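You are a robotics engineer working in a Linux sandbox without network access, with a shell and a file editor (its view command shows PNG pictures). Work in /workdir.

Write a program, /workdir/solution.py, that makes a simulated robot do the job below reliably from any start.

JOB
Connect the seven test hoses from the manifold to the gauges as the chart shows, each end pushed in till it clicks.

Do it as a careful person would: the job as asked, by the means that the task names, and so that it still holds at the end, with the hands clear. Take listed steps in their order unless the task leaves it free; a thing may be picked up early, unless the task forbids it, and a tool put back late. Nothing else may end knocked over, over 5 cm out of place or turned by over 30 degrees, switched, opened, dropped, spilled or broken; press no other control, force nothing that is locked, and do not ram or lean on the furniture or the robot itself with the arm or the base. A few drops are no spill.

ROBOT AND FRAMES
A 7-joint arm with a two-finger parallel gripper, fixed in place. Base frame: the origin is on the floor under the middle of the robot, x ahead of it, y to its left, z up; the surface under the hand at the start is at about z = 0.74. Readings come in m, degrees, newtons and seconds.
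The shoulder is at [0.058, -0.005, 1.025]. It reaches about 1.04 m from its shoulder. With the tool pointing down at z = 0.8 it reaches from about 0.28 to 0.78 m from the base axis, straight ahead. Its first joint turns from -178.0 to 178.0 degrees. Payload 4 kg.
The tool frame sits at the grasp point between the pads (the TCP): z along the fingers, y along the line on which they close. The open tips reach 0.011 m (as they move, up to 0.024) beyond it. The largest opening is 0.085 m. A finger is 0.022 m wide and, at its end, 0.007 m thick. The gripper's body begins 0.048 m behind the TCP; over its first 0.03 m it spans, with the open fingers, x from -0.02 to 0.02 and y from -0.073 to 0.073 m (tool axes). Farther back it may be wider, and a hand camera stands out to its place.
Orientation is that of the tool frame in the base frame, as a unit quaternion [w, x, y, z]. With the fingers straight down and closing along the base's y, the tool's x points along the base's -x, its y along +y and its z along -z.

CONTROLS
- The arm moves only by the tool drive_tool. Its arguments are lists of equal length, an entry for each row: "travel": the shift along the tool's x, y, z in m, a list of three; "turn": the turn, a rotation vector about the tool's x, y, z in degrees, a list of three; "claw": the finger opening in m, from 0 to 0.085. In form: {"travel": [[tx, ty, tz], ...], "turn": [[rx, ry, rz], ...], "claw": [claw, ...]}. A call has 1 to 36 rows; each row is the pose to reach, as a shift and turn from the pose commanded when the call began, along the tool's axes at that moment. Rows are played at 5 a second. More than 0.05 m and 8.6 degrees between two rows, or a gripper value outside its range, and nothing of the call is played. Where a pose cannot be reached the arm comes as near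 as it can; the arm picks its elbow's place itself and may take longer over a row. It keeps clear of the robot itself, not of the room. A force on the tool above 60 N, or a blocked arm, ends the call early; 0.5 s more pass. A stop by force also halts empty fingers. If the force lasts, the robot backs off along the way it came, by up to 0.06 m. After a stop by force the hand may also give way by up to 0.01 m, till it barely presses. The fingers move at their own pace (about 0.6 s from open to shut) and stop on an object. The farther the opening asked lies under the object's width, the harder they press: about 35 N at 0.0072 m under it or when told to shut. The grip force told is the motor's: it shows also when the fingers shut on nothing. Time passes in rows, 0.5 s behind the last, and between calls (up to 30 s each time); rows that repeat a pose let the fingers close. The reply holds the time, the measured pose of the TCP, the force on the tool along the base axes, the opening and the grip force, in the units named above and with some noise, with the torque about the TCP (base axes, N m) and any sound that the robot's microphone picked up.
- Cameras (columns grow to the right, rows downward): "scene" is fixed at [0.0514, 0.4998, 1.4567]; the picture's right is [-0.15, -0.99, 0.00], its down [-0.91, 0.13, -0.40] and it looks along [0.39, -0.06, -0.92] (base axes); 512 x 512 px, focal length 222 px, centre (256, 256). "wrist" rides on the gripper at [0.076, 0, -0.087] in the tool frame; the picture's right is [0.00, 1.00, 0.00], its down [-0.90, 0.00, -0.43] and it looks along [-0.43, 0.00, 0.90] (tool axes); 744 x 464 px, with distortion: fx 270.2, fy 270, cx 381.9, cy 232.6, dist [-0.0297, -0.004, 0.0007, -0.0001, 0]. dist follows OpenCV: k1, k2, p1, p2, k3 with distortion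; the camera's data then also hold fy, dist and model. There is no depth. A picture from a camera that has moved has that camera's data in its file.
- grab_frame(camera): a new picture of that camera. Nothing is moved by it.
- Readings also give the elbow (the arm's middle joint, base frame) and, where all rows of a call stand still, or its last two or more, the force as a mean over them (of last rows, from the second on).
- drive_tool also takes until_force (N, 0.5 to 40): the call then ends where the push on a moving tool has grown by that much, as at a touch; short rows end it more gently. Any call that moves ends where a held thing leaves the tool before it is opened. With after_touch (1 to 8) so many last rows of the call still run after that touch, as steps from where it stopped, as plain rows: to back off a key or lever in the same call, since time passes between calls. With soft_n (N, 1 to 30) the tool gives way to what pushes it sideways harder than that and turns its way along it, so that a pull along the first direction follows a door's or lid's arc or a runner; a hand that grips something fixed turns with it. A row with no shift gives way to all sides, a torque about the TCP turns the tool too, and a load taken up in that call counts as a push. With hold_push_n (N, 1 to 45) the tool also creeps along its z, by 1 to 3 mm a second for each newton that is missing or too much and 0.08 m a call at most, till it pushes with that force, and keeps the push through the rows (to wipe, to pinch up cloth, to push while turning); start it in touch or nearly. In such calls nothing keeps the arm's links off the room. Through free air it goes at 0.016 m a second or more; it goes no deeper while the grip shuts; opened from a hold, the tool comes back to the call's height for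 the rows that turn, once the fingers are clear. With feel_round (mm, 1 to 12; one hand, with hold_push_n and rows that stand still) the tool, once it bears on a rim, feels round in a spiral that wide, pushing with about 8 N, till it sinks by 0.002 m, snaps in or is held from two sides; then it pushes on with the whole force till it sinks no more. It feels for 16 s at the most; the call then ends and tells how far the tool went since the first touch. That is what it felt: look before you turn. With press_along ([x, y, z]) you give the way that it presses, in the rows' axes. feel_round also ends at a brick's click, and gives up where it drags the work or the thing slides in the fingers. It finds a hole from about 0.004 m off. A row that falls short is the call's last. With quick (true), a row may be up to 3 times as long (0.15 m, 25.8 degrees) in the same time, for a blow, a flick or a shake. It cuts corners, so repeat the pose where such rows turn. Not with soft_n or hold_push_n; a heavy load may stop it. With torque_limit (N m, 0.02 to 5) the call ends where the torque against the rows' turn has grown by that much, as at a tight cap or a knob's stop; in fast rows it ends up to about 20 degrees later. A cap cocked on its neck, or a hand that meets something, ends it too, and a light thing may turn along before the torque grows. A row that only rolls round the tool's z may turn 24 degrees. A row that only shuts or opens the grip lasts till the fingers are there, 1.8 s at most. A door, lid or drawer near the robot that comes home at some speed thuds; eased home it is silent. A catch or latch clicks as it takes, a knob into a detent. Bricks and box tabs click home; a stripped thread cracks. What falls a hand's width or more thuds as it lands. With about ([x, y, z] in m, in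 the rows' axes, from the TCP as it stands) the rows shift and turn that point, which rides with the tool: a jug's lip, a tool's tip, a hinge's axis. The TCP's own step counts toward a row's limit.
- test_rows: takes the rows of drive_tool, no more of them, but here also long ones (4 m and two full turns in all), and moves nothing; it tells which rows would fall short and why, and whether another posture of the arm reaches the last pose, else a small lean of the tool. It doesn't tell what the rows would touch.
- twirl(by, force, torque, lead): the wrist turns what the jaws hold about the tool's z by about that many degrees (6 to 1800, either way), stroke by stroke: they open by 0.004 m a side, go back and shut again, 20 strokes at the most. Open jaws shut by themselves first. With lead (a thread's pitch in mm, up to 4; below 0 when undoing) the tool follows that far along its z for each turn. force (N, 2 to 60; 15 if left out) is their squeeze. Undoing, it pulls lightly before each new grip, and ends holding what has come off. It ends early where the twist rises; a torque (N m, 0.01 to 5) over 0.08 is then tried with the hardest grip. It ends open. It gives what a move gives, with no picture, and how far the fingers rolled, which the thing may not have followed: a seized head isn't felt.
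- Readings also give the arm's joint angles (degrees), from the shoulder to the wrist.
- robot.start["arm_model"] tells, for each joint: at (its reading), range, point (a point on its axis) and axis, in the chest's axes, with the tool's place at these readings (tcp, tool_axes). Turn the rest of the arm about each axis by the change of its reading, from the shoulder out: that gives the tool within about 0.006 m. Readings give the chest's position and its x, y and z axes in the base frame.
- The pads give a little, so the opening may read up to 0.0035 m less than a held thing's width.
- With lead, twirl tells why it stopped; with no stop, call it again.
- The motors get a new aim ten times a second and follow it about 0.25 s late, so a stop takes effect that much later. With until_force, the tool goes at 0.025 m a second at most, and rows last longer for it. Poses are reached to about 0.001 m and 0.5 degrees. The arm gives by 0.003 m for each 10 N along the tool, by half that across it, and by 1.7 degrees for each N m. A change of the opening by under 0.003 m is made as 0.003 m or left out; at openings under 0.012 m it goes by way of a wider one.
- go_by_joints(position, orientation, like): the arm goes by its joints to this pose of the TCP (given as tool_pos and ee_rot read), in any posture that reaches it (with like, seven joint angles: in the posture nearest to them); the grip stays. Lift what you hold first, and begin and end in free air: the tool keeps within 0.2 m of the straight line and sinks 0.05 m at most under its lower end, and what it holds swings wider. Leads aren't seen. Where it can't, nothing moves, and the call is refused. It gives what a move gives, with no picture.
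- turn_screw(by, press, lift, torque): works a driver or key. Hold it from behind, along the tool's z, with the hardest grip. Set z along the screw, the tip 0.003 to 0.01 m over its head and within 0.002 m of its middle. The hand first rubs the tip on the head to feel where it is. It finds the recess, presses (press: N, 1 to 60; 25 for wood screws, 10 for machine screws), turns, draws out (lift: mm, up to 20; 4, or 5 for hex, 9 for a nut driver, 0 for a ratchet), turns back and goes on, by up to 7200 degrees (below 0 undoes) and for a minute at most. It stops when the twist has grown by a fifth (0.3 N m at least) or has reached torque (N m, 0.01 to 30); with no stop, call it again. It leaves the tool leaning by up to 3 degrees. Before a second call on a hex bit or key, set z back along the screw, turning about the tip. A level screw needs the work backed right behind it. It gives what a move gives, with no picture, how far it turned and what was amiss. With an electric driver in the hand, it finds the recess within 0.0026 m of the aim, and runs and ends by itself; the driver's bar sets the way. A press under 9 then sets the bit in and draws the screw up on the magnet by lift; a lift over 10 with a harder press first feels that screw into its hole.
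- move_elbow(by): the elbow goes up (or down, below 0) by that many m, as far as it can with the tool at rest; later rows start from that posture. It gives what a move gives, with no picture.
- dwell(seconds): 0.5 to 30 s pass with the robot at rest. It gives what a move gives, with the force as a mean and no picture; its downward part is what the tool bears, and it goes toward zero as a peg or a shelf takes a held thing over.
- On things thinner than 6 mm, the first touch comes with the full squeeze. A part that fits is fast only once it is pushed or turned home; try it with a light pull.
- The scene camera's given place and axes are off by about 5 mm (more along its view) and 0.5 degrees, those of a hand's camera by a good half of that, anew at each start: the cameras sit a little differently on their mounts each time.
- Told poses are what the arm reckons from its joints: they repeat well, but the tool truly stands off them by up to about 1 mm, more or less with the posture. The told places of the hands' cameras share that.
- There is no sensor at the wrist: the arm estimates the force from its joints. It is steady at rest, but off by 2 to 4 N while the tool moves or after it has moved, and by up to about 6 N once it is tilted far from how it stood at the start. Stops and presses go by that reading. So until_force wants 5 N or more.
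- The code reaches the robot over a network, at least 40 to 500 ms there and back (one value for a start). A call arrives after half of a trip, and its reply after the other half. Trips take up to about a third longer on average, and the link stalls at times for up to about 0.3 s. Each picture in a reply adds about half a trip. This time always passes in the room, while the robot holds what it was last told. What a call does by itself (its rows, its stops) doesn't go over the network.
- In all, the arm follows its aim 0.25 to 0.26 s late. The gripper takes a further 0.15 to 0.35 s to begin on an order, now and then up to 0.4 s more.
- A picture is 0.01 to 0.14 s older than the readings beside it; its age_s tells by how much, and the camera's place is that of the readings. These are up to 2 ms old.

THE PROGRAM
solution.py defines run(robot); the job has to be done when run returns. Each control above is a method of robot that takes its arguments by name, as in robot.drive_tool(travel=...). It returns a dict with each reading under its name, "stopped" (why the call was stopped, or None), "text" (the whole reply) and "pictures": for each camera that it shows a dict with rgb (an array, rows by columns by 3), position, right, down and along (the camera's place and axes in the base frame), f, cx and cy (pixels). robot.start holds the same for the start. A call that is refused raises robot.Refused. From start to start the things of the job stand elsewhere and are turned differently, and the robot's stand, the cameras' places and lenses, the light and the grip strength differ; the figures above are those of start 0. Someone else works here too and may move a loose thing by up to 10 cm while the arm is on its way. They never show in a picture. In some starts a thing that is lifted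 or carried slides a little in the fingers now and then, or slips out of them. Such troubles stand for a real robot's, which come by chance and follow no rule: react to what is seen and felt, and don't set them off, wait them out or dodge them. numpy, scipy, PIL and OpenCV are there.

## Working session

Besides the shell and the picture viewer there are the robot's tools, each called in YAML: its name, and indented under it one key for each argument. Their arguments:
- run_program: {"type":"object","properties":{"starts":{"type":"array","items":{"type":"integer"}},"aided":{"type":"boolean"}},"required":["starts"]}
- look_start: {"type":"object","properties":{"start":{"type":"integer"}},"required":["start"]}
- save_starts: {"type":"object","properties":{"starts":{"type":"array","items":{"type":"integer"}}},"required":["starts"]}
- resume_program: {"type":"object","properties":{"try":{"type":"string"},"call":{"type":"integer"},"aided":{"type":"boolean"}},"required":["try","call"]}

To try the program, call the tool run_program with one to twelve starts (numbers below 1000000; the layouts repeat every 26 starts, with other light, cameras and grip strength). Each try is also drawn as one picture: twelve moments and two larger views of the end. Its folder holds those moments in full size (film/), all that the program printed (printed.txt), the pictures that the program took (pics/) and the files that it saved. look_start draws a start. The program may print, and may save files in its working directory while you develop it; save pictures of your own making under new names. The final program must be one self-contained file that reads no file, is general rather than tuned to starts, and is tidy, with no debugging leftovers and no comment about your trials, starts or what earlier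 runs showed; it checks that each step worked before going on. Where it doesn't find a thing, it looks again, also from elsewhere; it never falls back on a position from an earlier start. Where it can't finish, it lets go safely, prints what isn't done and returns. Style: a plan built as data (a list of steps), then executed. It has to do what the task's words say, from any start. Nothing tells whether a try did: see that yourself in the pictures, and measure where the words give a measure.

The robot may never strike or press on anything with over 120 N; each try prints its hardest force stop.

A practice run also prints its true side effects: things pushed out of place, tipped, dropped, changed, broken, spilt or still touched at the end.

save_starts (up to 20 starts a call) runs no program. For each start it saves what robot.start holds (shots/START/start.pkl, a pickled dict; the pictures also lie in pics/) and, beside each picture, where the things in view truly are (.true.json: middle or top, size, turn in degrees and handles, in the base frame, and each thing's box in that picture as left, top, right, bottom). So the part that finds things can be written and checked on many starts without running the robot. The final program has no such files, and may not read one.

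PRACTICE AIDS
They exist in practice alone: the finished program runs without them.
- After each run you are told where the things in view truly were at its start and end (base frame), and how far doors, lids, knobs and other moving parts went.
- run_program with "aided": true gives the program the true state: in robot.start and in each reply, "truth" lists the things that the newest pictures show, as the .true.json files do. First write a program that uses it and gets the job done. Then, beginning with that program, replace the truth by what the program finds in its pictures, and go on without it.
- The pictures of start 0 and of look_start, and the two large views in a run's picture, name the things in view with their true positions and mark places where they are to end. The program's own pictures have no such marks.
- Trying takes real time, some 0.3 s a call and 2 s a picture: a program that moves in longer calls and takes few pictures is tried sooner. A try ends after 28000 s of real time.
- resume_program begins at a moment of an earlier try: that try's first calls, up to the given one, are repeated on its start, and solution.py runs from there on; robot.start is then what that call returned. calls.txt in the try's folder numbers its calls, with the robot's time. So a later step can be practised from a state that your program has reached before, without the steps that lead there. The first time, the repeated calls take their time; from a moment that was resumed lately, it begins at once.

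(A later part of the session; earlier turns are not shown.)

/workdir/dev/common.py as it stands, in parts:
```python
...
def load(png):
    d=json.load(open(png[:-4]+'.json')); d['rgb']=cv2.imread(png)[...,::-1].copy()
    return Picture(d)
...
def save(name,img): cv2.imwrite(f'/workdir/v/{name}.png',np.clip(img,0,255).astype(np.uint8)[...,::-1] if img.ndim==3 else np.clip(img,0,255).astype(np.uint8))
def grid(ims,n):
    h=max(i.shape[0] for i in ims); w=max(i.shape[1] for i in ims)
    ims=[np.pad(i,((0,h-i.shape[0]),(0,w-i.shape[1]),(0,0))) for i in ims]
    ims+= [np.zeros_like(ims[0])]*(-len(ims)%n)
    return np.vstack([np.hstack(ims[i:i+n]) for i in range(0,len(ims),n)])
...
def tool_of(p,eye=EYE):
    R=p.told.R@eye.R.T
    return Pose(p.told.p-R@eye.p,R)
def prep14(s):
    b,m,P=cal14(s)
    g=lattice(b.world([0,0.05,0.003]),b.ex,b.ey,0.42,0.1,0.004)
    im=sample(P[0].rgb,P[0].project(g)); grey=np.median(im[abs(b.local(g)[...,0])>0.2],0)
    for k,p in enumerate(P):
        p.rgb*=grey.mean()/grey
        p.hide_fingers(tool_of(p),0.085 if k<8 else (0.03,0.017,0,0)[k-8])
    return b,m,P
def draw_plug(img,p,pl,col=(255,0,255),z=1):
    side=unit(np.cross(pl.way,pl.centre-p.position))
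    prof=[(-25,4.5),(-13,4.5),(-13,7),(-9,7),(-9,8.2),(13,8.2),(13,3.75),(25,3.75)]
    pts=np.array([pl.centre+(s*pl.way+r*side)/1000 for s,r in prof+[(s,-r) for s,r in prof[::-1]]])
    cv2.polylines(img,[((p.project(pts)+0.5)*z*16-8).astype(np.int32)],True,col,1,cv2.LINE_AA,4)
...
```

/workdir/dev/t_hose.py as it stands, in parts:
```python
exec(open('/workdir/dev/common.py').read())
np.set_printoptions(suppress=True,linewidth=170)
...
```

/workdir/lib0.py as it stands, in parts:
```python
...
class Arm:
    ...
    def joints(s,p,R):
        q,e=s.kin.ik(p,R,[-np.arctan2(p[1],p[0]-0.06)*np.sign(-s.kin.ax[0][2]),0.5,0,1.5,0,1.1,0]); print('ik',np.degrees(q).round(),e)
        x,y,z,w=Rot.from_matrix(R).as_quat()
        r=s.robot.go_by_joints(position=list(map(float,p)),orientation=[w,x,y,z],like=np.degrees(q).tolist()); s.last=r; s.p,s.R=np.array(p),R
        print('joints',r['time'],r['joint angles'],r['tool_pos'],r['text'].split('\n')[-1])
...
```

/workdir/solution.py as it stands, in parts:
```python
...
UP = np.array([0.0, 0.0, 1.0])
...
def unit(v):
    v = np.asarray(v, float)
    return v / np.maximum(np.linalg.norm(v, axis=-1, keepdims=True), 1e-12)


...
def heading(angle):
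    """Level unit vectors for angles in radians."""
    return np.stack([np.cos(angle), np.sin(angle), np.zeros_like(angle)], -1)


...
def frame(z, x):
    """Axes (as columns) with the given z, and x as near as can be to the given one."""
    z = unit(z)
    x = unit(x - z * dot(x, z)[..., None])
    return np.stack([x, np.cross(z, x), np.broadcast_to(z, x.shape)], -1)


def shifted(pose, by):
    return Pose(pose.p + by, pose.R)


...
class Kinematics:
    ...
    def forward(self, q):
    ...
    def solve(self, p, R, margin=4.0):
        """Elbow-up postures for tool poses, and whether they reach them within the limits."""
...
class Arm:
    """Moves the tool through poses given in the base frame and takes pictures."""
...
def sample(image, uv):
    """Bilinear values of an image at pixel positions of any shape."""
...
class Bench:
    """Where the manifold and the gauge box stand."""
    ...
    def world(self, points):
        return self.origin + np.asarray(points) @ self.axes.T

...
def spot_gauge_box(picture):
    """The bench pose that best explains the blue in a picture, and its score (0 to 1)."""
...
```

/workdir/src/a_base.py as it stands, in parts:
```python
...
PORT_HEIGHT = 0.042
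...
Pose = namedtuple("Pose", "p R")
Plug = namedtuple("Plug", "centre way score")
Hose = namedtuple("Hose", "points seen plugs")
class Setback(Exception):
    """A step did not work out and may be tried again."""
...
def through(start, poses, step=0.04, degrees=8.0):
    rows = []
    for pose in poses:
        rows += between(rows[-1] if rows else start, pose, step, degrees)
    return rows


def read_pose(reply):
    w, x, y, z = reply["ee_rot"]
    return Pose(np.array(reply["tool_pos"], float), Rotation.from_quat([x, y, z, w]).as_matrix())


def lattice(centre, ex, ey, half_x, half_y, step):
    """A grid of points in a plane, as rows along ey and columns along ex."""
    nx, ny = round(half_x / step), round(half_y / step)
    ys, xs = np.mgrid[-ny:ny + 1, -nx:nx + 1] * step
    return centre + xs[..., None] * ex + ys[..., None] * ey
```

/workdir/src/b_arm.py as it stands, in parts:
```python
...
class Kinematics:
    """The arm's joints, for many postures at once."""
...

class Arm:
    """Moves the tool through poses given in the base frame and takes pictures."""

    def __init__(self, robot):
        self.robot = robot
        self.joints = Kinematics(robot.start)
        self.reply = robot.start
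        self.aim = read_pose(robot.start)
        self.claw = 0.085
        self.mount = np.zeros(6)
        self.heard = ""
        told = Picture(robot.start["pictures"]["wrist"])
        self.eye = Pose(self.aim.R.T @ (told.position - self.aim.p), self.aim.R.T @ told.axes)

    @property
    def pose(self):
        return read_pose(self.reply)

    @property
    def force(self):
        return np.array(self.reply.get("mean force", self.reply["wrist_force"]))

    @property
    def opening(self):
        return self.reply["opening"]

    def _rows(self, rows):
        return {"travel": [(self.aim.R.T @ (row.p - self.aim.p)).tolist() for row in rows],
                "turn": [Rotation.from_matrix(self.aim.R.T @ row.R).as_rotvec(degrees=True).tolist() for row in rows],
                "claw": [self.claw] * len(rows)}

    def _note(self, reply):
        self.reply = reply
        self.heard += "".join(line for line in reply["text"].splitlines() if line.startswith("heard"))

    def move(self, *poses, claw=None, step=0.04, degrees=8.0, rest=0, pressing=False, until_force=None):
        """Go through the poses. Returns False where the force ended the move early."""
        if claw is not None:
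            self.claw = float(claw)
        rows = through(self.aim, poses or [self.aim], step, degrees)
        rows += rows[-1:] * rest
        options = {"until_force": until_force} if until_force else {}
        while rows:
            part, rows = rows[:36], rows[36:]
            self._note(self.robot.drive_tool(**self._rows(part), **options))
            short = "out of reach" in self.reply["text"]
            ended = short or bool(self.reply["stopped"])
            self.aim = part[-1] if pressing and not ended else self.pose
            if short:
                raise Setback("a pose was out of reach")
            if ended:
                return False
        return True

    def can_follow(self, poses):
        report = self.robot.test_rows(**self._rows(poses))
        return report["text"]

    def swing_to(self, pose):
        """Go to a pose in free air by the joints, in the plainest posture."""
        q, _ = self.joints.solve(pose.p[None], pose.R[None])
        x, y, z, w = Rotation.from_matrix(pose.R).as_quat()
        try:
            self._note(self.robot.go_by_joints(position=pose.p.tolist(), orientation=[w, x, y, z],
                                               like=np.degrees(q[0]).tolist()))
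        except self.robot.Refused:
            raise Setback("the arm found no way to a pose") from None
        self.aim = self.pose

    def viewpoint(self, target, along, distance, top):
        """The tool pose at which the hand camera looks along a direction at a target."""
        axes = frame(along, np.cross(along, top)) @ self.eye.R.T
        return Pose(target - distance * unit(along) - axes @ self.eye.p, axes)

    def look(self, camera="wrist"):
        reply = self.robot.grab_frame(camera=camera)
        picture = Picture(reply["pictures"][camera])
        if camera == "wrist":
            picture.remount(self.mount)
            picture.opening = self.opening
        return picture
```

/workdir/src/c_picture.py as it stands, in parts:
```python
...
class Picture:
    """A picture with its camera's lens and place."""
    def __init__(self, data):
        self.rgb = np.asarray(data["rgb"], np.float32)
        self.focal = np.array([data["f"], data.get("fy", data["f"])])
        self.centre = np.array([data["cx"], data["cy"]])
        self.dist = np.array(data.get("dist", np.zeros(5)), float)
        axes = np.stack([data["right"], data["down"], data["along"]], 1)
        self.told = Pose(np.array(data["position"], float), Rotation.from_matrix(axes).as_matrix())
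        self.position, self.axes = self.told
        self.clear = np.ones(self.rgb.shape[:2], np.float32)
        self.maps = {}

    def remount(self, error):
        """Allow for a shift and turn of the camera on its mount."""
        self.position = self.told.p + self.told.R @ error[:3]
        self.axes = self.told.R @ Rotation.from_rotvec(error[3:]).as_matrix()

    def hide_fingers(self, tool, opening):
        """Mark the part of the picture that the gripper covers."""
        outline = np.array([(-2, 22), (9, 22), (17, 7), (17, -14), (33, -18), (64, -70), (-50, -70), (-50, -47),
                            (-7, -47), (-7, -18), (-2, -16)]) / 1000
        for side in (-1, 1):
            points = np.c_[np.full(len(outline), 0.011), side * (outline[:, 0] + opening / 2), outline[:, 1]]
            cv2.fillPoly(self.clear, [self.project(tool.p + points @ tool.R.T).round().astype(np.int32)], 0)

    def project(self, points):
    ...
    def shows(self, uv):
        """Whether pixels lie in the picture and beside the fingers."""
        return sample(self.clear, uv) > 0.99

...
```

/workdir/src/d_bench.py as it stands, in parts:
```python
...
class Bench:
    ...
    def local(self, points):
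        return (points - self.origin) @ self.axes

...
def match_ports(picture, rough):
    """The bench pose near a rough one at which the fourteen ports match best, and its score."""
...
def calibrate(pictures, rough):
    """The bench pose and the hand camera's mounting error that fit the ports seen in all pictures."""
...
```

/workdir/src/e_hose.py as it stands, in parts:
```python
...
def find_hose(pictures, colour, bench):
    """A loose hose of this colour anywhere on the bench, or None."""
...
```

```bash
cd /workdir && grep -h "^grip" runs/014_start*/printed.txt | tr '\n' ' '; ls runs | grep 014 | tr '\n' ' '
python3 - <<'EOF'
p='/workdir/src/b_arm.py'
s=open(p).read()
i=s.index('class Arm:')
s=s[:i]+'''class Arm:
    """Moves the tool through poses given in the base frame and takes pictures."""

    def __init__(self, robot):
        self.robot = robot
        self.joints = Kinematics(robot.start)
        self.reply = robot.start
        self.aim = read_pose(robot.start)
        self.claw = 0.085
        self.clicks = 0
        self.mount = np.zeros(6)
        self.balance = np.ones(3, np.float32)
        self.eyes = []
        self._note_eye(Picture(robot.start["pictures"]["wrist"]))

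    @property
    def pose(self):
        return read_pose(self.reply)

    @property
    def posture(self):
        return np.radians(self.reply["joint angles"])

    @property
    def force(self):
        return np.array(self.reply.get("mean force", self.reply["wrist_force"]))

    @property
    def opening(self):
        return self.reply["opening"]

    def _note(self, reply):
        self.reply = reply
        sounds = " ".join(line for line in reply["text"].splitlines() if line.startswith("heard"))
        self.clicks += "snap" in sounds or "click" in sounds

    def _note_eye(self, picture):
        """Keep the hand camera's told pose in the tool frame, as a median over the pictures."""
        tool = self.pose
        self.eyes.append(np.c_[tool.R.T @ picture.told.R, tool.R.T @ (picture.told.p - tool.p)])
        eye = np.median(self.eyes, 0)
        self.eye = Pose(eye[:, 3], Rotation.from_matrix(eye[:, :3]).as_matrix())

    def _rows(self, rows):
        return {"travel": [(self.aim.R.T @ (row.p - self.aim.p)).tolist() for row in rows],
                "turn": [Rotation.from_matrix(self.aim.R.T @ row.R).as_rotvec(degrees=True).tolist() for row in rows],
                "claw": [self.claw] * len(rows)}

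    def move(self, *poses, claw=None, step=0.03, degrees=7.0, rest=0, until_force=None):
        """Go straight through the poses. Returns False where the move was ended early."""
        if claw is not None:
            self.claw = float(claw)
        rows = through(self.aim, poses or [self.aim], step, degrees)
        rows += rows[-1:] * rest
        options = {"until_force": until_force} if until_force else {}
        while rows:
            part, rows = rows[:20], rows[20:]
            self._note(self.robot.drive_tool(**self._rows(part), **options))
            short = "out of reach" in self.reply["text"]
            self.aim = self.pose if short or self.reply["stopped"] else part[-1]
            if short:
                raise Setback("a pose was out of reach")
            if self.reply["stopped"]:
                return False
        return True

    def swing(self, pose, posture):
        """Go to a pose in free air by the joints."""
        x, y, z, w = Rotation.from_matrix(pose.R).as_quat()
        try:
            self._note(self.robot.go_by_joints(position=pose.p.tolist(), orientation=[w, x, y, z],
                                               like=np.degrees(posture).tolist()))
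        except self.robot.Refused:
            raise Setback("the arm found no way to a pose") from None
        self.aim = pose
        if self.reply["stopped"] or np.linalg.norm(self.pose.p - pose.p) > 0.005:
            self.aim = self.pose
            raise Setback("the arm was stopped on its way")

    def look(self, camera="wrist"):
        picture = Picture(self.robot.grab_frame(camera=camera)["pictures"][camera])
        if camera == "wrist":
            self._note_eye(picture)
            axes = picture.told.R @ self.eye.R.T
            picture.tool = Pose(picture.told.p - axes @ self.eye.p, axes)
            picture.rgb *= self.balance
            picture.remount(self.mount)
            picture.hide_fingers(self.opening)
        return picture


'''
open(p,'w').write(s)
p='/workdir/src/c_picture.py'
s=open(p).read()
s=s.replace("def hide_fingers(self, tool, opening)","def hide_fingers(self, opening)").replace('''            cv2.fillPoly(self.clear, [self.project(tool.p + points @ tool.R.T).round().astype(np.int32)], 0)''','''            uv = self.project(self.tool.p + points @ self.tool.R.T)
            cv2.fillPoly(self.clear, [uv.round().astype(np.int32)], 0)''').replace("        self.maps = {}\n","        self.tool = None\n        self.maps = {}\n")
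s=s.replace('np.asarray(data["rgb"], np.float32)','np.array(data["rgb"], np.float32)')
open(p,'w').write(s)
p='/workdir/dev/common.py'
s=open(p).read()
s=s.replace("p.hide_fingers(tool_of(p),","p.tool=tool_of(p); p.hide_fingers(")
open(p,'w').write(s)
EOF
cat > src/f_room.py <<'EOF'
# ---------------------------------------------------------------- clearance

FINGER = [(x, y, z, 0) for x in (-11, 0, 11) for y in (0, 7) for z in (24, 14)] + [
    (x * side, y, z, radius) for side in (-1, 1)
    for x, y, z, radius in ((4, 7, 2, 8), (4, 7, -13, 8), (6, 20, -28, 12), (6, 8, -40, 13), (6, 34, -55, 14))]
BODY = [(0, -25, -70, 22), (0, 0, -70, 22), (0, 25, -70, 22), (85, -10, -95, 22), (85, 10, -95, 22),
        (55, 0, -100, 18), (55, -25, -150, 27), (55, 25, -150, 27), (-42, 0, -98, 25)] + [
    (0, 0, z, 46) for z in range(-115, -340, -40)]


def hand_balls(opening):
    """Centres (tool frame) and radii of balls that make up the hand."""
    fingers = [(x, side * (y + 500 * opening), z, radius) for x, y, z, radius in FINGER for side in (-1, 1)]
    balls = np.array(fingers + BODY) / 1000
    return balls[:, :3], balls[:, 3]


def outside(*beyond):
    """Signed distance from a box, given how far points lie beyond it along each axis."""
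    beyond = np.stack(np.broadcast_arrays(*beyond))
    return np.linalg.norm(np.maximum(beyond, 0), axis=0) + np.minimum(beyond.max(0), 0)


class Room:
    """What is known to be on the bench, and how far the hand stays from it."""

    def __init__(self, bench):
        self.bench = bench
        self.hoses = {}
        self.seated = {}

    def solid_gap(self, points):
        """Distance from the table, the fixtures, the seated plugs and the space left to the chart."""
        x, y, z = np.moveaxis(self.bench.local(points), -1, 0)
        ends = abs(x) - 0.162
        gaps = [z, outside(ends, abs(y + 0.002) - 0.027, z - PORT_HEIGHT),
                outside(ends, abs(y - 0.1775) - 0.0775, z - PORT_HEIGHT),
                np.maximum(outside(ends, abs(y - 0.2085) - 0.0465, z - 0.105),
                           0.81 * (z - PORT_HEIGHT) - 0.59 * (y - 0.162) - 0.012),
                outside(ends - 0.023, np.minimum(abs(y + 0.002), abs(y - 0.178)) - 0.012, z - 0.01),
                outside(abs(x) - 0.42, 0.89 * (0.27 + 0.5 * np.maximum(z - 0.08, 0) - y), z - 0.36)]
        for port in self.seated:
            u, v, _ = self.bench.local(self.bench.ports[port])
            gaps.append(outside(np.hypot(x - u, y - v) - 0.009, z - 0.08))
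        return np.min(gaps, 0)

    def hose_gap(self, points, colours):
        """Distance from the hoses of these colours and their plugs."""
        gap = np.full(points.shape[:-1], 0.1)
        hoses = [self.hoses[colour] for colour in colours if colour in self.hoses]
        plugs = [plug.centre + along * plug.way for hose in hoses for plug in hose.plugs
                 for along in (-0.017, -0.007, 0.002, 0.009, 0.018)]
        for cloud, radius in (([p for hose in hoses for p in hose.points], 0.0025), (plugs, 0.008)):
            if cloud:
                gap = np.minimum(gap, spatial.cKDTree(cloud).query(points, distance_upper_bound=0.11)[0] - radius)
        return gap

    def gaps(self, poses, opening, spare=None):
        """For tool poses, the hand's least distance from solids and from all hoses but one."""
        centres, radii = hand_balls(opening)
        points = poses.p[:, None] + centres @ poses.R.transpose(0, 2, 1)
        others = [colour for colour in self.hoses if colour != spare]
        return (self.solid_gap(points) - radii).min(1), (self.hose_gap(points, others) - radii).min(1)


EOF
```

```text
grip 27.8 0.0 grip 23.8 0.0 grip 30.4 0.0 grip 32.3 0.0 grip 24.2 0.0 grip 23.1 0.0 grip 29.0 0.0 grip 29.7 0.0 grip 27.8 0.0 grip 26.5 0.0 grip 24.5 0.0 grip 25.8 0.0 014_start0 014_start12 014_start14 014_start15 014_start17 014_start18 014_start2 014_start20 014_start23 014_start24 014_start25 014_start6 
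```

```bash
cd /workdir && cat > src/g_motion.py <<'EOF'
# ---------------------------------------------------------------- moving about the bench

READY = 0.03


def tilted(facing, tilt, roll=0.0):
    """Tool axes with x toward facing, the fingers tipped that way by tilt and sideways by roll (radians)."""
    tilt, roll = np.asarray(tilt)[..., None], np.asarray(roll)[..., None]
    down = np.sin(roll) * np.cross(UP, facing) - np.cos(roll) * UP
    return frame(np.sin(tilt) * facing + np.cos(tilt) * down, facing)


def pick_out(poses, k):
    return Pose(poses.p[k], poses.R[k])


def stacked(poses):
    return Pose(np.array([pose.p for pose in poses]), np.array([pose.R for pose in poses]))


class Mover:
    """Chooses poses and ways for the hand that the arm can reach and that are clear of the room."""

    def __init__(self, arm, room):
        self.arm, self.room = arm, room
        self.random = np.random.default_rng(0)
        self.sight = None

    def postures(self, poses):
        """Postures for tool poses, with a cost that is infinite out of reach and high near a limit."""
        q, reached = self.arm.joints.solve(poses.p, poses.R)
        angles = abs(np.degrees(q))
        strain = sum(np.maximum(over, 0) / 15 for over in (
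            30 - angles[:, 5], angles[:, 5] - 103, 30 - angles[:, 3], angles[:, 3] - 130,
            angles[:, 6] - 160, (angles[:, 2] - 15) / 2, angles[:, 4] - 130))
        return q, np.where(reached, strain, np.inf)

    def travel(self, goal, spare=None):
        """Go to a pose by the joints, by way of raised poses where the direct way is not clear."""
        arm = self.arm
        rises = np.array([0.0, 0.06, 0.13, 0.22])
        ends = [shifted(pose, rise * UP) for pose in (arm.pose, goal) for rise in rises]
        q, strain = self.postures(stacked(ends))
        q[0], strain[0] = arm.posture, 0
        routes = [list(dict.fromkeys([0, out, 4 + back, 4])) for out in range(4) for back in range(4)]
        best = (-np.inf, None)
        for route in sorted(routes, key=lambda stops: (len(stops), sum(k % 4 for k in stops))):
            if np.isfinite(strain[route]).all():
                path = np.vstack([np.linspace(q[a], q[b], 25) for a, b in zip(route, route[1:])])
                solid, hoses = self.room.gaps(Pose(*arm.joints.forward(path)[:2]), arm.opening, spare)
                margin = min(solid.min() - min(0.03, 0.8 * solid[0], 0.8 * solid[-1]),
                             max(hoses.min() - min(0.015, hoses[0] - 0.003, hoses[-1] - 0.003), -0.004), 0)
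                best = max(best, (margin, route), key=lambda option: option[0])
                if margin == 0:
                    break
        if best[0] < -0.005:
            raise Setback("there is no clear way to a pose")
        for k in best[1][1:]:
            arm.swing(ends[k], q[k])

    def view(self, spot, region, facing=None, leeway=0.03, count=500):
        """Take a picture of a region's points with the hand camera as near as can be to a spot."""
        arm, random = self.arm, self.random
        facing = arm.pose.R[:, 0] if facing is None else facing
        veer = random.normal(0, 1, count) * random.choice([0.1, 0.5, 1.5], count)
        axes = tilted(heading(np.arctan2(facing[1], facing[0]) + veer), random.uniform(-0.35, 0.7, count),
                      random.normal(0, 0.25, count))
        inward = unit((arm.joints.points[0] - spot) * [1, 1, 0])
        stray = (random.normal(0, leeway, (count, 3)) + random.exponential(leeway, (count, 1)) * (inward + UP / 2))
        stray *= random.random((count, 1)) ** 2 * 2
        poses = Pose(spot + stray - axes @ arm.eye.p, axes)
        local = (region - poses.p[:, None]) @ axes
        uv = self.sight.project(self.sight.tool.p + local @ self.sight.tool.R.T)
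        hidden = 1 - np.mean([self.sight.shows(uv + [0, down]) for down in (-20, 0, 20)], (0, 2))
        solid, hoses = self.room.gaps(poses, READY)
        cost = (8 * hidden + np.linalg.norm(stray, axis=1) / leeway / 2 + abs(veer) + 2 * (1 + axes[:, 2, 2])
                + np.linalg.norm(uv.mean(1) - self.sight.centre + [0, 90], axis=1) / 300)
        cost[(solid < 0.025) | (hoses < 0.015)] = np.inf
        order = np.argsort(cost)[:200]
        cost = cost[order] + self.postures(pick_out(poses, order))[1]
        for k in np.argsort(cost)[:4]:
            if np.isfinite(cost[k]):
                try:
                    self.travel(pick_out(poses, order[k]))
                    return arm.look()
                except Setback:
                    continue
        raise Setback("no view of a place could be reached")

    def views(self, spots, region, facing=None, leeway=0.03):
        """Pictures from those of the spots that can be reached; at least two."""
        pictures = []
        for spot in spots:
            try:
                pictures.append(self.view(spot, region, facing, leeway))
            except Setback:
                continue
        if len(pictures) < 2:
            raise Setback("too few views of a place could be reached")
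        return pictures


EOF
cat > src/h_job.py <<'EOF'
# ---------------------------------------------------------------- the job

COLOURS = ("white", "black", "yellow", "orange", "red", "green", "blue")


class Job:
    def __init__(self, robot):
        self.arm = Arm(robot)
        self.first_picture = Picture(robot.start["pictures"]["scene"])
        self.mover = Mover(self.arm, None)

    @property
    def room(self):
        return self.mover.room

    @property
    def bench(self):
        return self.room.bench

    def find_bench(self):
        """Find the ports, and from them how the hand camera sits on its mount."""
        arm, mover = self.arm, self.mover
        arm.move(claw=READY)
        mover.sight = arm.look()
        mover.room = Room(spot_gauge_box(self.first_picture)[0])
        overview = mover.view(self.bench.world([0, 0.08, 0.38]), self.bench.ports, self.bench.ey)
        bench, score = match_ports(overview, self.bench)
        if score < 0.25:
            raise Setback("the ports are not where the gauge box seemed to be")
        mover.room = Room(bench)
        spots = (((-0.1, 0.05, 0.24), (-1, 0.2)), ((0, 0.11, 0.22), (0, 1)), ((0.1, 0.05, 0.24), (1, 0.2)),
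                 ((0.12, -0.04, 0.26), (-0.5, 1)), ((-0.12, -0.04, 0.26), (0.5, 1)))
        pictures = [overview] + [mover.view(bench.world(spot), bench.ports, bench.axes[:, :2] @ facing)
                                 for spot, facing in spots]
        bench, arm.mount = calibrate(pictures, bench)
        mover.room = Room(bench)
        table = lattice(bench.world([0, 0.05, 0]), bench.ex, bench.ey, 0.4, 0.1, 0.005)
        uv = overview.project(table[abs(bench.local(table)[..., 0]) > 0.2])
        grey = np.median(sample(overview.rgb, uv[overview.shows(uv)]), 0)
        arm.balance = grey.mean() / grey

    def survey(self):
        """Find every loose hose."""
        bench, found = self.bench, {}
        for side in (-1, 1):
            pictures = []
            for x, y in ((0.3, -0.13), (0.18, -0.04), (0.32, 0.04), (0.18, 0.11), (0.3, 0.19))[::-side]:
                strip = lattice(bench.world([side * 0.26, y, 0]), bench.ex, bench.ey, 0.16, 0.08, 0.04)
                pictures.append(self.mover.view(bench.world([side * x, y, 0.27]), strip.reshape(-1, 3), bench.ey))
            for colour in COLOURS:
                hose = find_hose(pictures, colour, bench)
                if hose and (colour not in found or rating(hose) > rating(found[colour])):
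                    found[colour] = hose
        self.room.hoses.update(found)


def rating(hose):
    return hose.seen.mean() + sum(plug.score for plug in hose.plugs)


EOF
cat > dev/hooks.py <<'EOF'
# ---- development hooks (not part of the final program)
import pickle as _pk, time as _tm
np.set_printoptions(suppress=True,linewidth=170,precision=4)
LOG=[]; _TXT=open('log.txt','w'); NPIC=[0]; CALLS=[0]
def log(*a):
    _TXT.write(' '.join(str(x) for x in a)+'\n'); _TXT.flush()
def plain(x):
    if isinstance(x,Picture): return ('pic',getattr(x,'index',None))
    if isinstance(x,Bench): return ('bench',x.origin[0],x.origin[1],x.yaw)
    if isinstance(x,(tuple,list)): return [plain(y) for y in x]
    if isinstance(x,dict): return {k:plain(v) for k,v in x.items()}
    return x
def rec(kind,**k):
    LOG.append(dict(kind=kind,call=CALLS[0],**plain(k)))
def dump(): _pk.dump(LOG,open('log.pkl','wb'))
class Counted:
    def __init__(s,r): s._r=r; s.start=r.start; s.Refused=r.Refused; s.truth=None
    def __getattr__(s,n):
        f=getattr(s._r,n)
        def g(**k):
            CALLS[0]+=1
            try: r=f(**k)
            except s._r.Refused as e:
                log(CALLS[0],n,'REFUSED',str(e)[:300]); raise
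            if r.get('truth'): s.truth=r['truth']
            if 'joint angles' in r:
                extra=[l for l in r['text'].splitlines() if l.startswith('heard') or 'reach' in l or 'short' in l]
                log(CALLS[0],n[:5],r['time'],len(k.get('travel',[])),'q',[int(a) for a in r['joint angles']],'z%.4f'%r['tool_pos'][2],'F',r.get('mean force',r['wrist_force']),'o',r['opening'],r['grip_force'],r['stopped'] or '',extra or '', ('like',[int(a) for a in k['like']]) if 'like' in k and np.abs(np.array(k['like'])-r['joint angles']).max()>8 else '')
            return r
        return g
_look=Arm.look
def _look2(self,camera='wrist'):
    p=_look(self,camera); p.index=CALLS[0]
    rec('pic',index=p.index,camera=camera,tool=p.tool,opening=self.opening,mount=self.mount.copy(),balance=self.balance.copy(),truth=getattr(self.robot,'truth',None),pose=self.pose)
    log(CALLS[0],'PIC',camera)
    return p
Arm.look=_look2
def watch(name):
    f=globals()[name]
    def g(*a,**k):
        t=_tm.process_time(); r=f(*a,**k); rec(name,args=a,kw=k,result=r,cpu=_tm.process_time()-t); return r
    globals()[name]=g
EOF
cat > dev/x1.py <<'EOF'
watch('find_hose'); watch('calibrate')
def run(robot):
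    j=Job(Counted(robot))
    try:
        j.find_bench(); j.survey(); rec('survey',hoses=j.room.hoses,bench=j.bench)
    finally: dump()
EOF
cat > mk.sh <<'EOF'
#!/bin/bash
cd /workdir; if [ -z "$1" ]; then cat src/*.py > solution.py; else cat src/*.py dev/hooks.py dev/$1.py > solution.py; fi; python3 -m py_compile solution.py
EOF
chmod +x mk.sh; ./mk.sh x1
```

```text
(no output)
```

run_program:
  starts: [2,15]

```text
start 2: the program ran to its end; ended at 100 s after 34 calls; force stops 0; side effects: none; picture: runs/015_start2/film.png
truly, at the start (base frame, m): red test hose middle [0.421, -0.27, 0.745]; red hose plug middle [0.397, -0.164, 0.747], turned 63.0 degrees; red hose plug middle [0.438, -0.163, 0.748], turned -89.0 degrees; blue test hose middle [0.286, 0.357, 0.743]; blue hose plug middle [0.323, 0.256, 0.747], turned 123.0 degrees; blue hose plug middle [0.357, 0.276, 0.747], turned 131.0 degrees; yellow test hose middle [0.563, -0.288, 0.743]; yellow hose plug middle [0.573, -0.18, 0.747], turned 76.0 degrees; yellow hose plug middle [0.612, -0.192, 0.747], turned 75.0 degrees; green test hose middle [0.561, 0.375, 0.743]; green hose plug middle [0.597, 0.273, 0.747], turned 124.0 degrees; green hose plug middle [0.632, 0.293, 0.747], turned 119.0 degrees; white test hose middle [0.283, -0.265, 0.743]; white hose plug middle [0.296, -0.158, 0.747], turned 76.0 degrees; white hose plug middle [0.334, -0.17, 0.747], turned 69.0 degrees; orange test hose middle [0.48, 0.299, 0.743]
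truly, at the end (base frame, m): red test hose middle [0.421, -0.27, 0.745]; red hose plug middle [0.397, -0.164, 0.747], turned 63.0 degrees; red hose plug middle [0.438, -0.163, 0.748], turned -89.0 degrees; blue test hose middle [0.286, 0.357, 0.743]; blue hose plug middle [0.323, 0.256, 0.747], turned 123.0 degrees; blue hose plug middle [0.357, 0.276, 0.747], turned 131.0 degrees; yellow test hose middle [0.563, -0.288, 0.743]; green test hose middle [0.561, 0.375, 0.743]; green hose plug middle [0.597, 0.273, 0.747], turned 124.0 degrees; white test hose middle [0.283, -0.265, 0.743]; white hose plug middle [0.296, -0.158, 0.747], turned 76.0 degrees; white hose plug middle [0.334, -0.17, 0.747], turned 69.0 degrees; orange test hose middle [0.48, 0.299, 0.743]; orange hose plug middle [0.497, 0.192, 0.747], turned 91.0 degrees; black test hose middle [0.461, -0.258, 0.747]

start 15: the program ran to its end; ended at 93 s after 34 calls; force stops 0; side effects: none; picture: runs/015_start15/film.png
truly, at the start (base frame, m): red test hose middle [0.479, -0.219, 0.743]; red hose plug middle [0.518, -0.119, 0.747], turned 35.0 degrees; red hose plug middle [0.553, -0.14, 0.747], turned 35.0 degrees; blue test hose middle [0.612, 0.289, 0.743]; blue hose plug middle [0.537, 0.211, 0.747], turned 57.0 degrees; blue hose plug middle [0.571, 0.19, 0.747], turned 65.0 degrees; yellow test hose middle [0.84, -0.327, 0.743]; yellow hose plug middle [0.819, -0.221, 0.747], turned 94.0 degrees; yellow hose plug middle [0.859, -0.22, 0.747], turned 90.0 degrees; green test hose middle [0.75, 0.378, 0.746]; green hose plug middle [0.761, 0.272, 0.747], turned -85.0 degrees; green hose plug middle [0.797, 0.286, 0.748], turned -58.0 degrees; white test hose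 middle [0.57, -0.316, 0.743]; white hose plug middle [0.528, -0.219, 0.747], turned 104.0 degrees; white hose plug middle [0.563, -0.208, 0.747], turned 104.0 degrees; orange test hose middle [0.699, 0.299, 0.743]
truly, at the end (base frame, m): red test hose middle [0.479, -0.219, 0.743]; red hose plug middle [0.518, -0.119, 0.747], turned 35.0 degrees; red hose plug middle [0.553, -0.14, 0.747], turned 35.0 degrees; blue test hose middle [0.612, 0.289, 0.743]; blue hose plug middle [0.537, 0.211, 0.747], turned 57.0 degrees; blue hose plug middle [0.571, 0.19, 0.747], turned 65.0 degrees; yellow test hose middle [0.84, -0.327, 0.743]; yellow hose plug middle [0.819, -0.221, 0.747], turned 94.0 degrees; yellow hose plug middle [0.859, -0.22, 0.747], turned 90.0 degrees; green test hose middle [0.75, 0.378, 0.746]; white test hose middle [0.57, -0.316, 0.743]; white hose plug middle [0.528, -0.219, 0.747], turned 104.0 degrees; white hose plug middle [0.563, -0.208, 0.747], turned 104.0 degrees; orange test hose middle [0.699, 0.299, 0.743]; orange hose plug middle [0.672, 0.193, 0.747], turned 84.0 degrees; orange hose plug middle [0.712, 0.193, 0.747], turned 84.0 degrees
```

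```bash
cd /workdir
cat >> dev/common.py <<'EOF'
COL=dict(red=(255,0,0),orange=(255,140,0),yellow=(255,255,0),green=(0,255,0),blue=(0,120,255),white=(255,0,255),black=(0,255,255))
class Run:
    def __init__(s,name):
        s.dir=sorted(glob.glob(f'/workdir/runs/{name}*'))[-1] if not os.path.isdir(f'/workdir/runs/{name}') else f'/workdir/runs/{name}'
        s.log=pickle.load(open(s.dir+'/log.pkl','rb')); s.meta={e['index']:e for e in s.log if e['kind']=='pic'}
        s.files=sorted(glob.glob(s.dir+'/pics/*.png'),key=lambda f:int(os.path.basename(f).split('_')[0])); s.cache={}
        s.files=[f for f in s.files if not os.path.basename(f).startswith('000')]
        s.file=dict(zip(sorted(s.meta),s.files[-len(s.meta):] if len(s.files)>=len(s.meta) else s.files))
    def pic(s,i):
        if isinstance(i,(tuple,list)): i=i[1]
        if i not in s.cache:
            e=s.meta[i]; p=load(s.file[i]); p.index=i
            if e['camera']=='wrist':
                p.tool=Pose(*e['tool']); p.rgb*=e['balance']; p.remount(e['mount']); p.hide_fingers(e['opening'])
            if len(s.cache)>25: s.cache.clear()
            s.cache[i]=p
        return s.cache[i]
    def of(s,kind): return [e for e in s.log if e['kind']==kind]
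def un_hose(h): return Hose(h[0],h[1],[Plug(*p) for p in h[2]])
def un_bench(b): return Bench(*b[1:])
def draw_hose(img,p,h,c,z=1):
    cv2.polylines(img,[((p.project(h.points)+0.5)*z*16-8).astype(np.int32)],False,COL[c],1,cv2.LINE_AA,4)
    for pl in h.plugs: draw_plug(img,p,pl,COL[c],z)
def u8(p): return np.ascontiguousarray(np.clip(p.rgb,0,255).astype(np.uint8))
EOF
cat runs/015_start2/log.txt | cut -c1-150 | grep -v PIC; python3 - <<'EOF'
exec(open('/workdir/dev/common.py').read())
R=Run('015_start2'); S=R.of('survey')[0]; ims=[]
for i in list(R.meta)[7:]:
    p=R.pic(i); im=u8(p)
    for c,h in S['hoses'].items(): draw_hose(im,p,un_hose(h),c)
    ims.append(im[:330])
save('m',grid(ims,2))
for n in ('015_start2','015_start15'):
  for e in Run(n).of('find_hose'):
    r=e['result']; print(e['args'][1],'%.1f'%e['cpu'],r and ('%.2f'%r[1].mean(),['%.2f'%p[2] for p in r[2]]),end='; ')
  print()
EOF
```

```text
1 drive 1.4 1 q [17, 29, -22, 80, 11, 72, 139] z0.9932 F [0.0, -0.01, 0.0] o 0.03 0.1   
3 go_by 10.6 0 q [7, 12, 1, 94, 0, 75, 2] z1.0359 F [0.9, -0.4, 1.5] o 0.03 0.0   
5 go_by 14.3 0 q [19, 19, -1, 113, 19, 44, 27] z0.9049 F [-0.9, 0.2, 0.5] o 0.03 0.0   
7 go_by 17.7 0 q [4, 26, 1, 106, -12, 52, 2] z0.8819 F [0.3, -3.0, 1.2] o 0.03 0.2   
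9 go_by 22.8 0 q [-1, 19, 0, 113, -17, 44, -60] z0.9094 F [2.2, 0.9, 0.9] o 0.03 0.1   
11 go_by 33.2 0 q [-47, 19, -1, 136, -52, 49, 109] z0.8946 F [2.7, 0.5, 2.1] o 0.03 0.1   
13 go_by 45.7 0 q [61, 23, 1, 127, 48, 53, -103] z0.8992 F [1.9, 1.5, -1.3] o 0.03 0.1   
15 go_by 50.9 0 q [70, 22, 0, 104, 7, 58, -77] z0.9186 F [1.3, -1.8, 1.1] o 0.03 0.0   
17 go_by 55.3 0 q [35, 9, -3, 125, -14, 34, -26] z0.9226 F [2.0, 1.3, 2.9] o 0.03 0.0   
19 go_by 59.0 0 q [54, 31, 1, 90, 10, 55, -59] z0.9123 F [0.6, 0.2, 0.5] o 0.03 0.1   
21 go_by 62.0 0 q [31, 25, 0, 100, 0, 46, -34] z0.9161 F [2.7, -1.8, 1.6] o 0.03 0.1   
23 go_by 65.7 0 q [42, 46, 1, 60, 10, 77, -43] z0.9196 F [0.0, -0.3, 0.4] o 0.03 0.1   
25 go_by 85.6 0 q [-28, 34, -1, 83, -1, 58, 25] z0.9182 F [1.0, 0.5, 1.6] o 0.03 0.0   
27 go_by 88.7 0 q [-13, 19, 1, 111, 7, 40, 10] z0.9143 F [2.0, -0.9, 0.4] o 0.03 0.0   
29 go_by 92.4 0 q [-40, 20, 0, 108, -4, 44, 43] z0.9144 F [1.8, -0.7, 2.0] o 0.03 0.0   
31 go_by 95.2 0 q [-31, 4, -3, 129, -1, 42, 32] z0.9193 F [0.8, 3.0, 2.4] o 0.03 0.0   
33 go_by 98.9 0 q [-60, 8, 4, 125, -13, 48, 71] z0.9149 F [0.7, -0.7, 2.7] o 0.03 0.0   
white 2.4 ('0.40', ['0.38', '0.32']); black 2.3 ('0.59', ['0.32', '0.31']); yellow 1.9 ('0.29', ['0.30', '0.31']); orange 1.8 ('0.85', ['0.60', '0.69']); red 1.9 ('0.39', ['0.32', '0.25']); green 2.1 ('0.83', ['0.47', '0.49']); blue 2.2 ('0.84', ['0.67', '0.71']); white 2.2 ('0.80', ['0.55', '0.55']); black 2.0 ('0.51', ['0.43', '0.29']); yellow 1.8 ('0.82', ['0.57', '0.47']); orange 1.9 ('0.13', ['0.33', '0.23']); red 2.0 ('0.86', ['0.64', '0.57']); green 0.2 None; blue 2.2 ('0.31', ['0.36', '0.27']); 
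white 2.2 ('0.46', ['0.46', '0.23']); black 2.2 ('0.35', ['0.31', '0.27']); yellow 0.2 None; orange 2.1 ('0.84', ['0.59', '0.64']); red 2.0 ('0.33', ['0.44', '0.23']); green 1.9 ('0.77', ['0.49', '0.56']); blue 2.2 ('0.84', ['0.62', '0.61']); white 2.4 ('0.80', ['0.60', '0.52']); black 2.3 ('0.73', ['0.45', '0.39']); yellow 2.1 ('0.72', ['0.47', '0.34']); orange 2.0 ('0.19', ['0.30', '0.23']); red 2.0 ('0.81', ['0.57', '0.58']); green 0.2 None; blue 2.1 ('0.62', ['0.37', '0.31']); 
```

View /workdir/v/m.png

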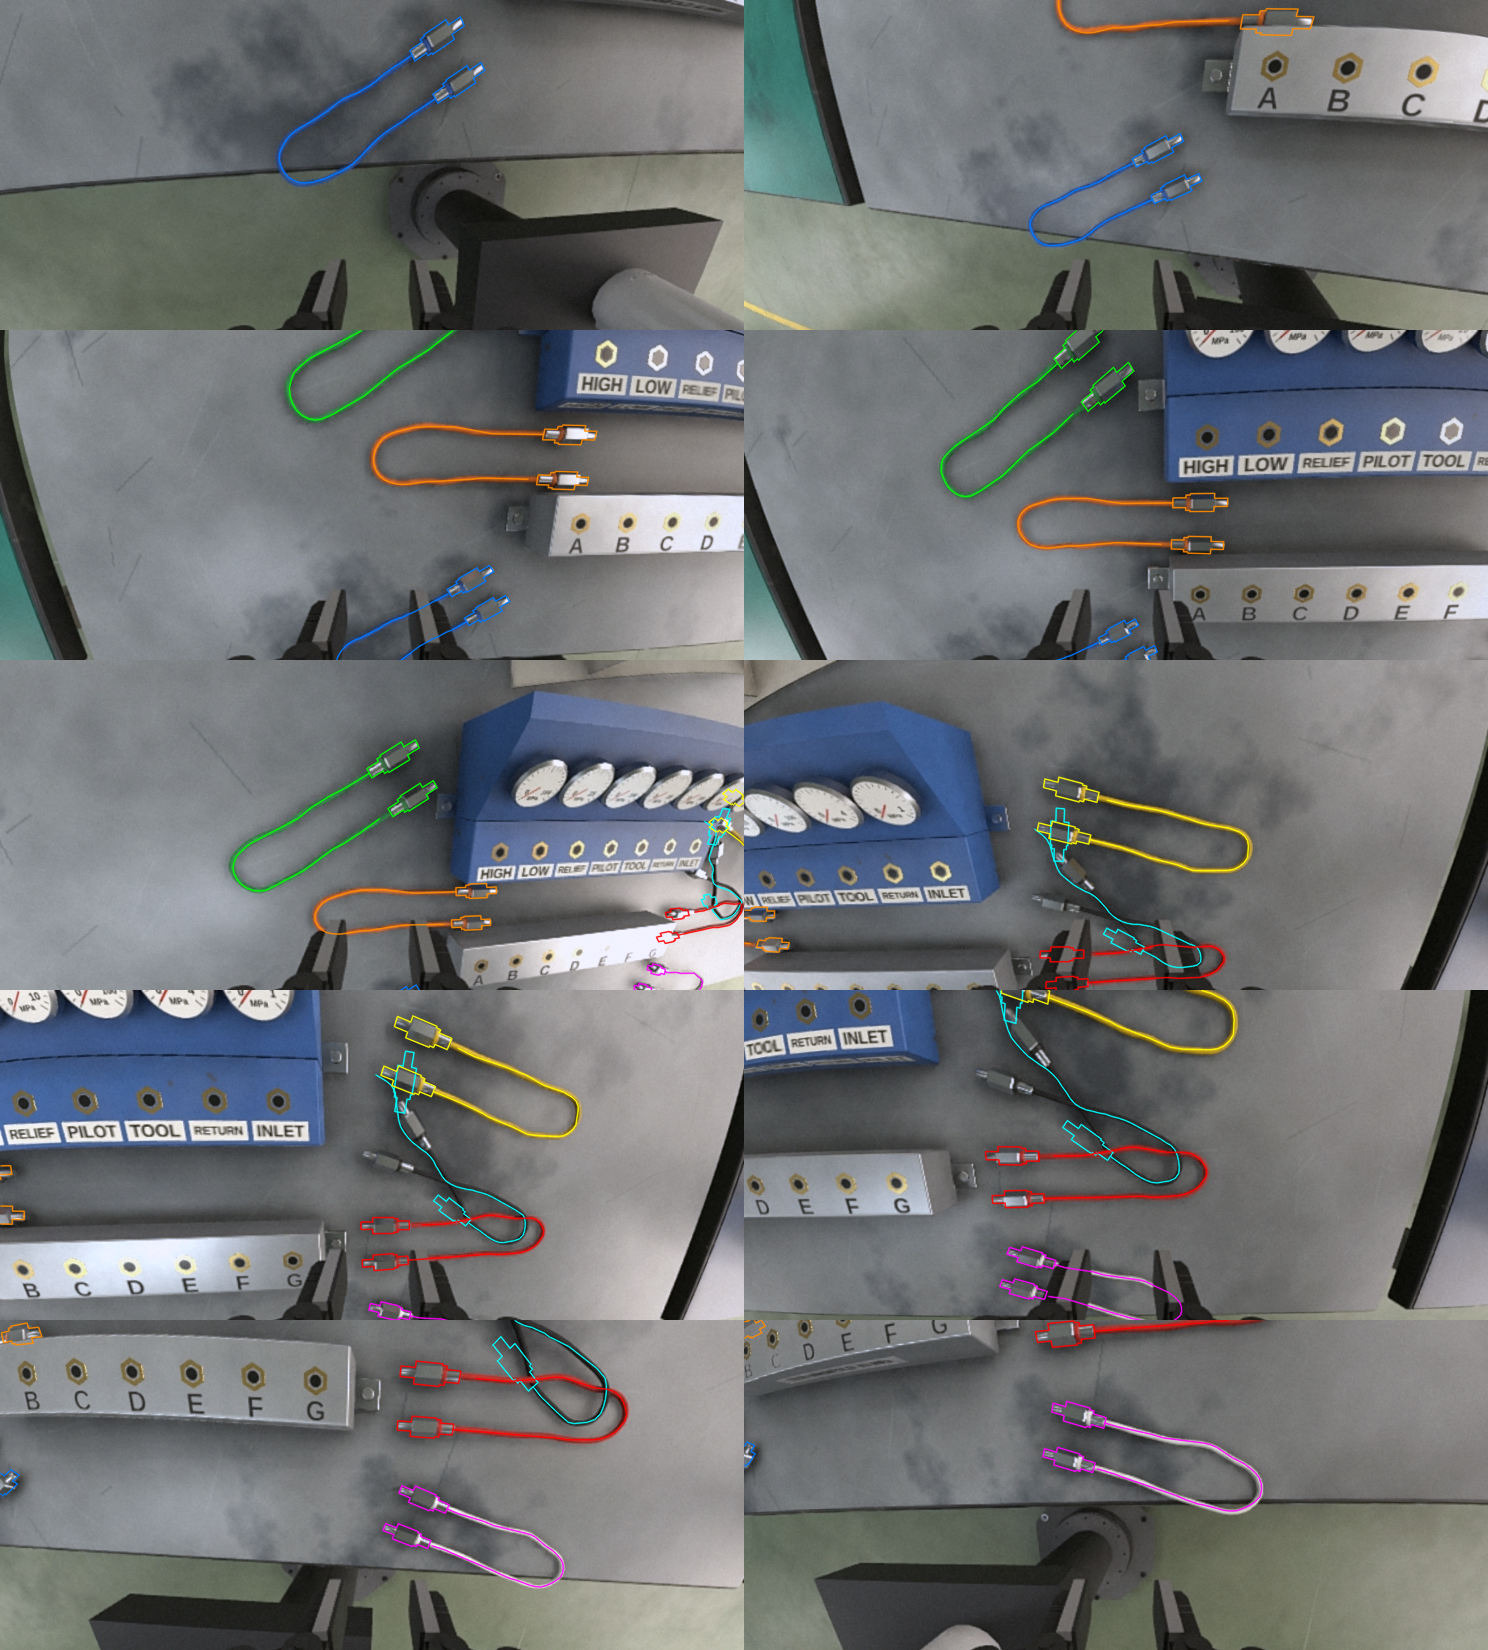

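```bash
cd /workdir && cat > dev/x1.py <<'EOF'
def find_hose(pictures,colour,bench):
    rec('find_hose',args=(pictures,colour,bench),result=None)
def run(robot):
    j=Job(Counted(robot))
    try:
        j.find_bench(); j.survey(); rec('survey',hoses=j.room.hoses,bench=j.bench)
    finally: dump()
EOF
./mk.sh x1
```

```text
(no output)
```

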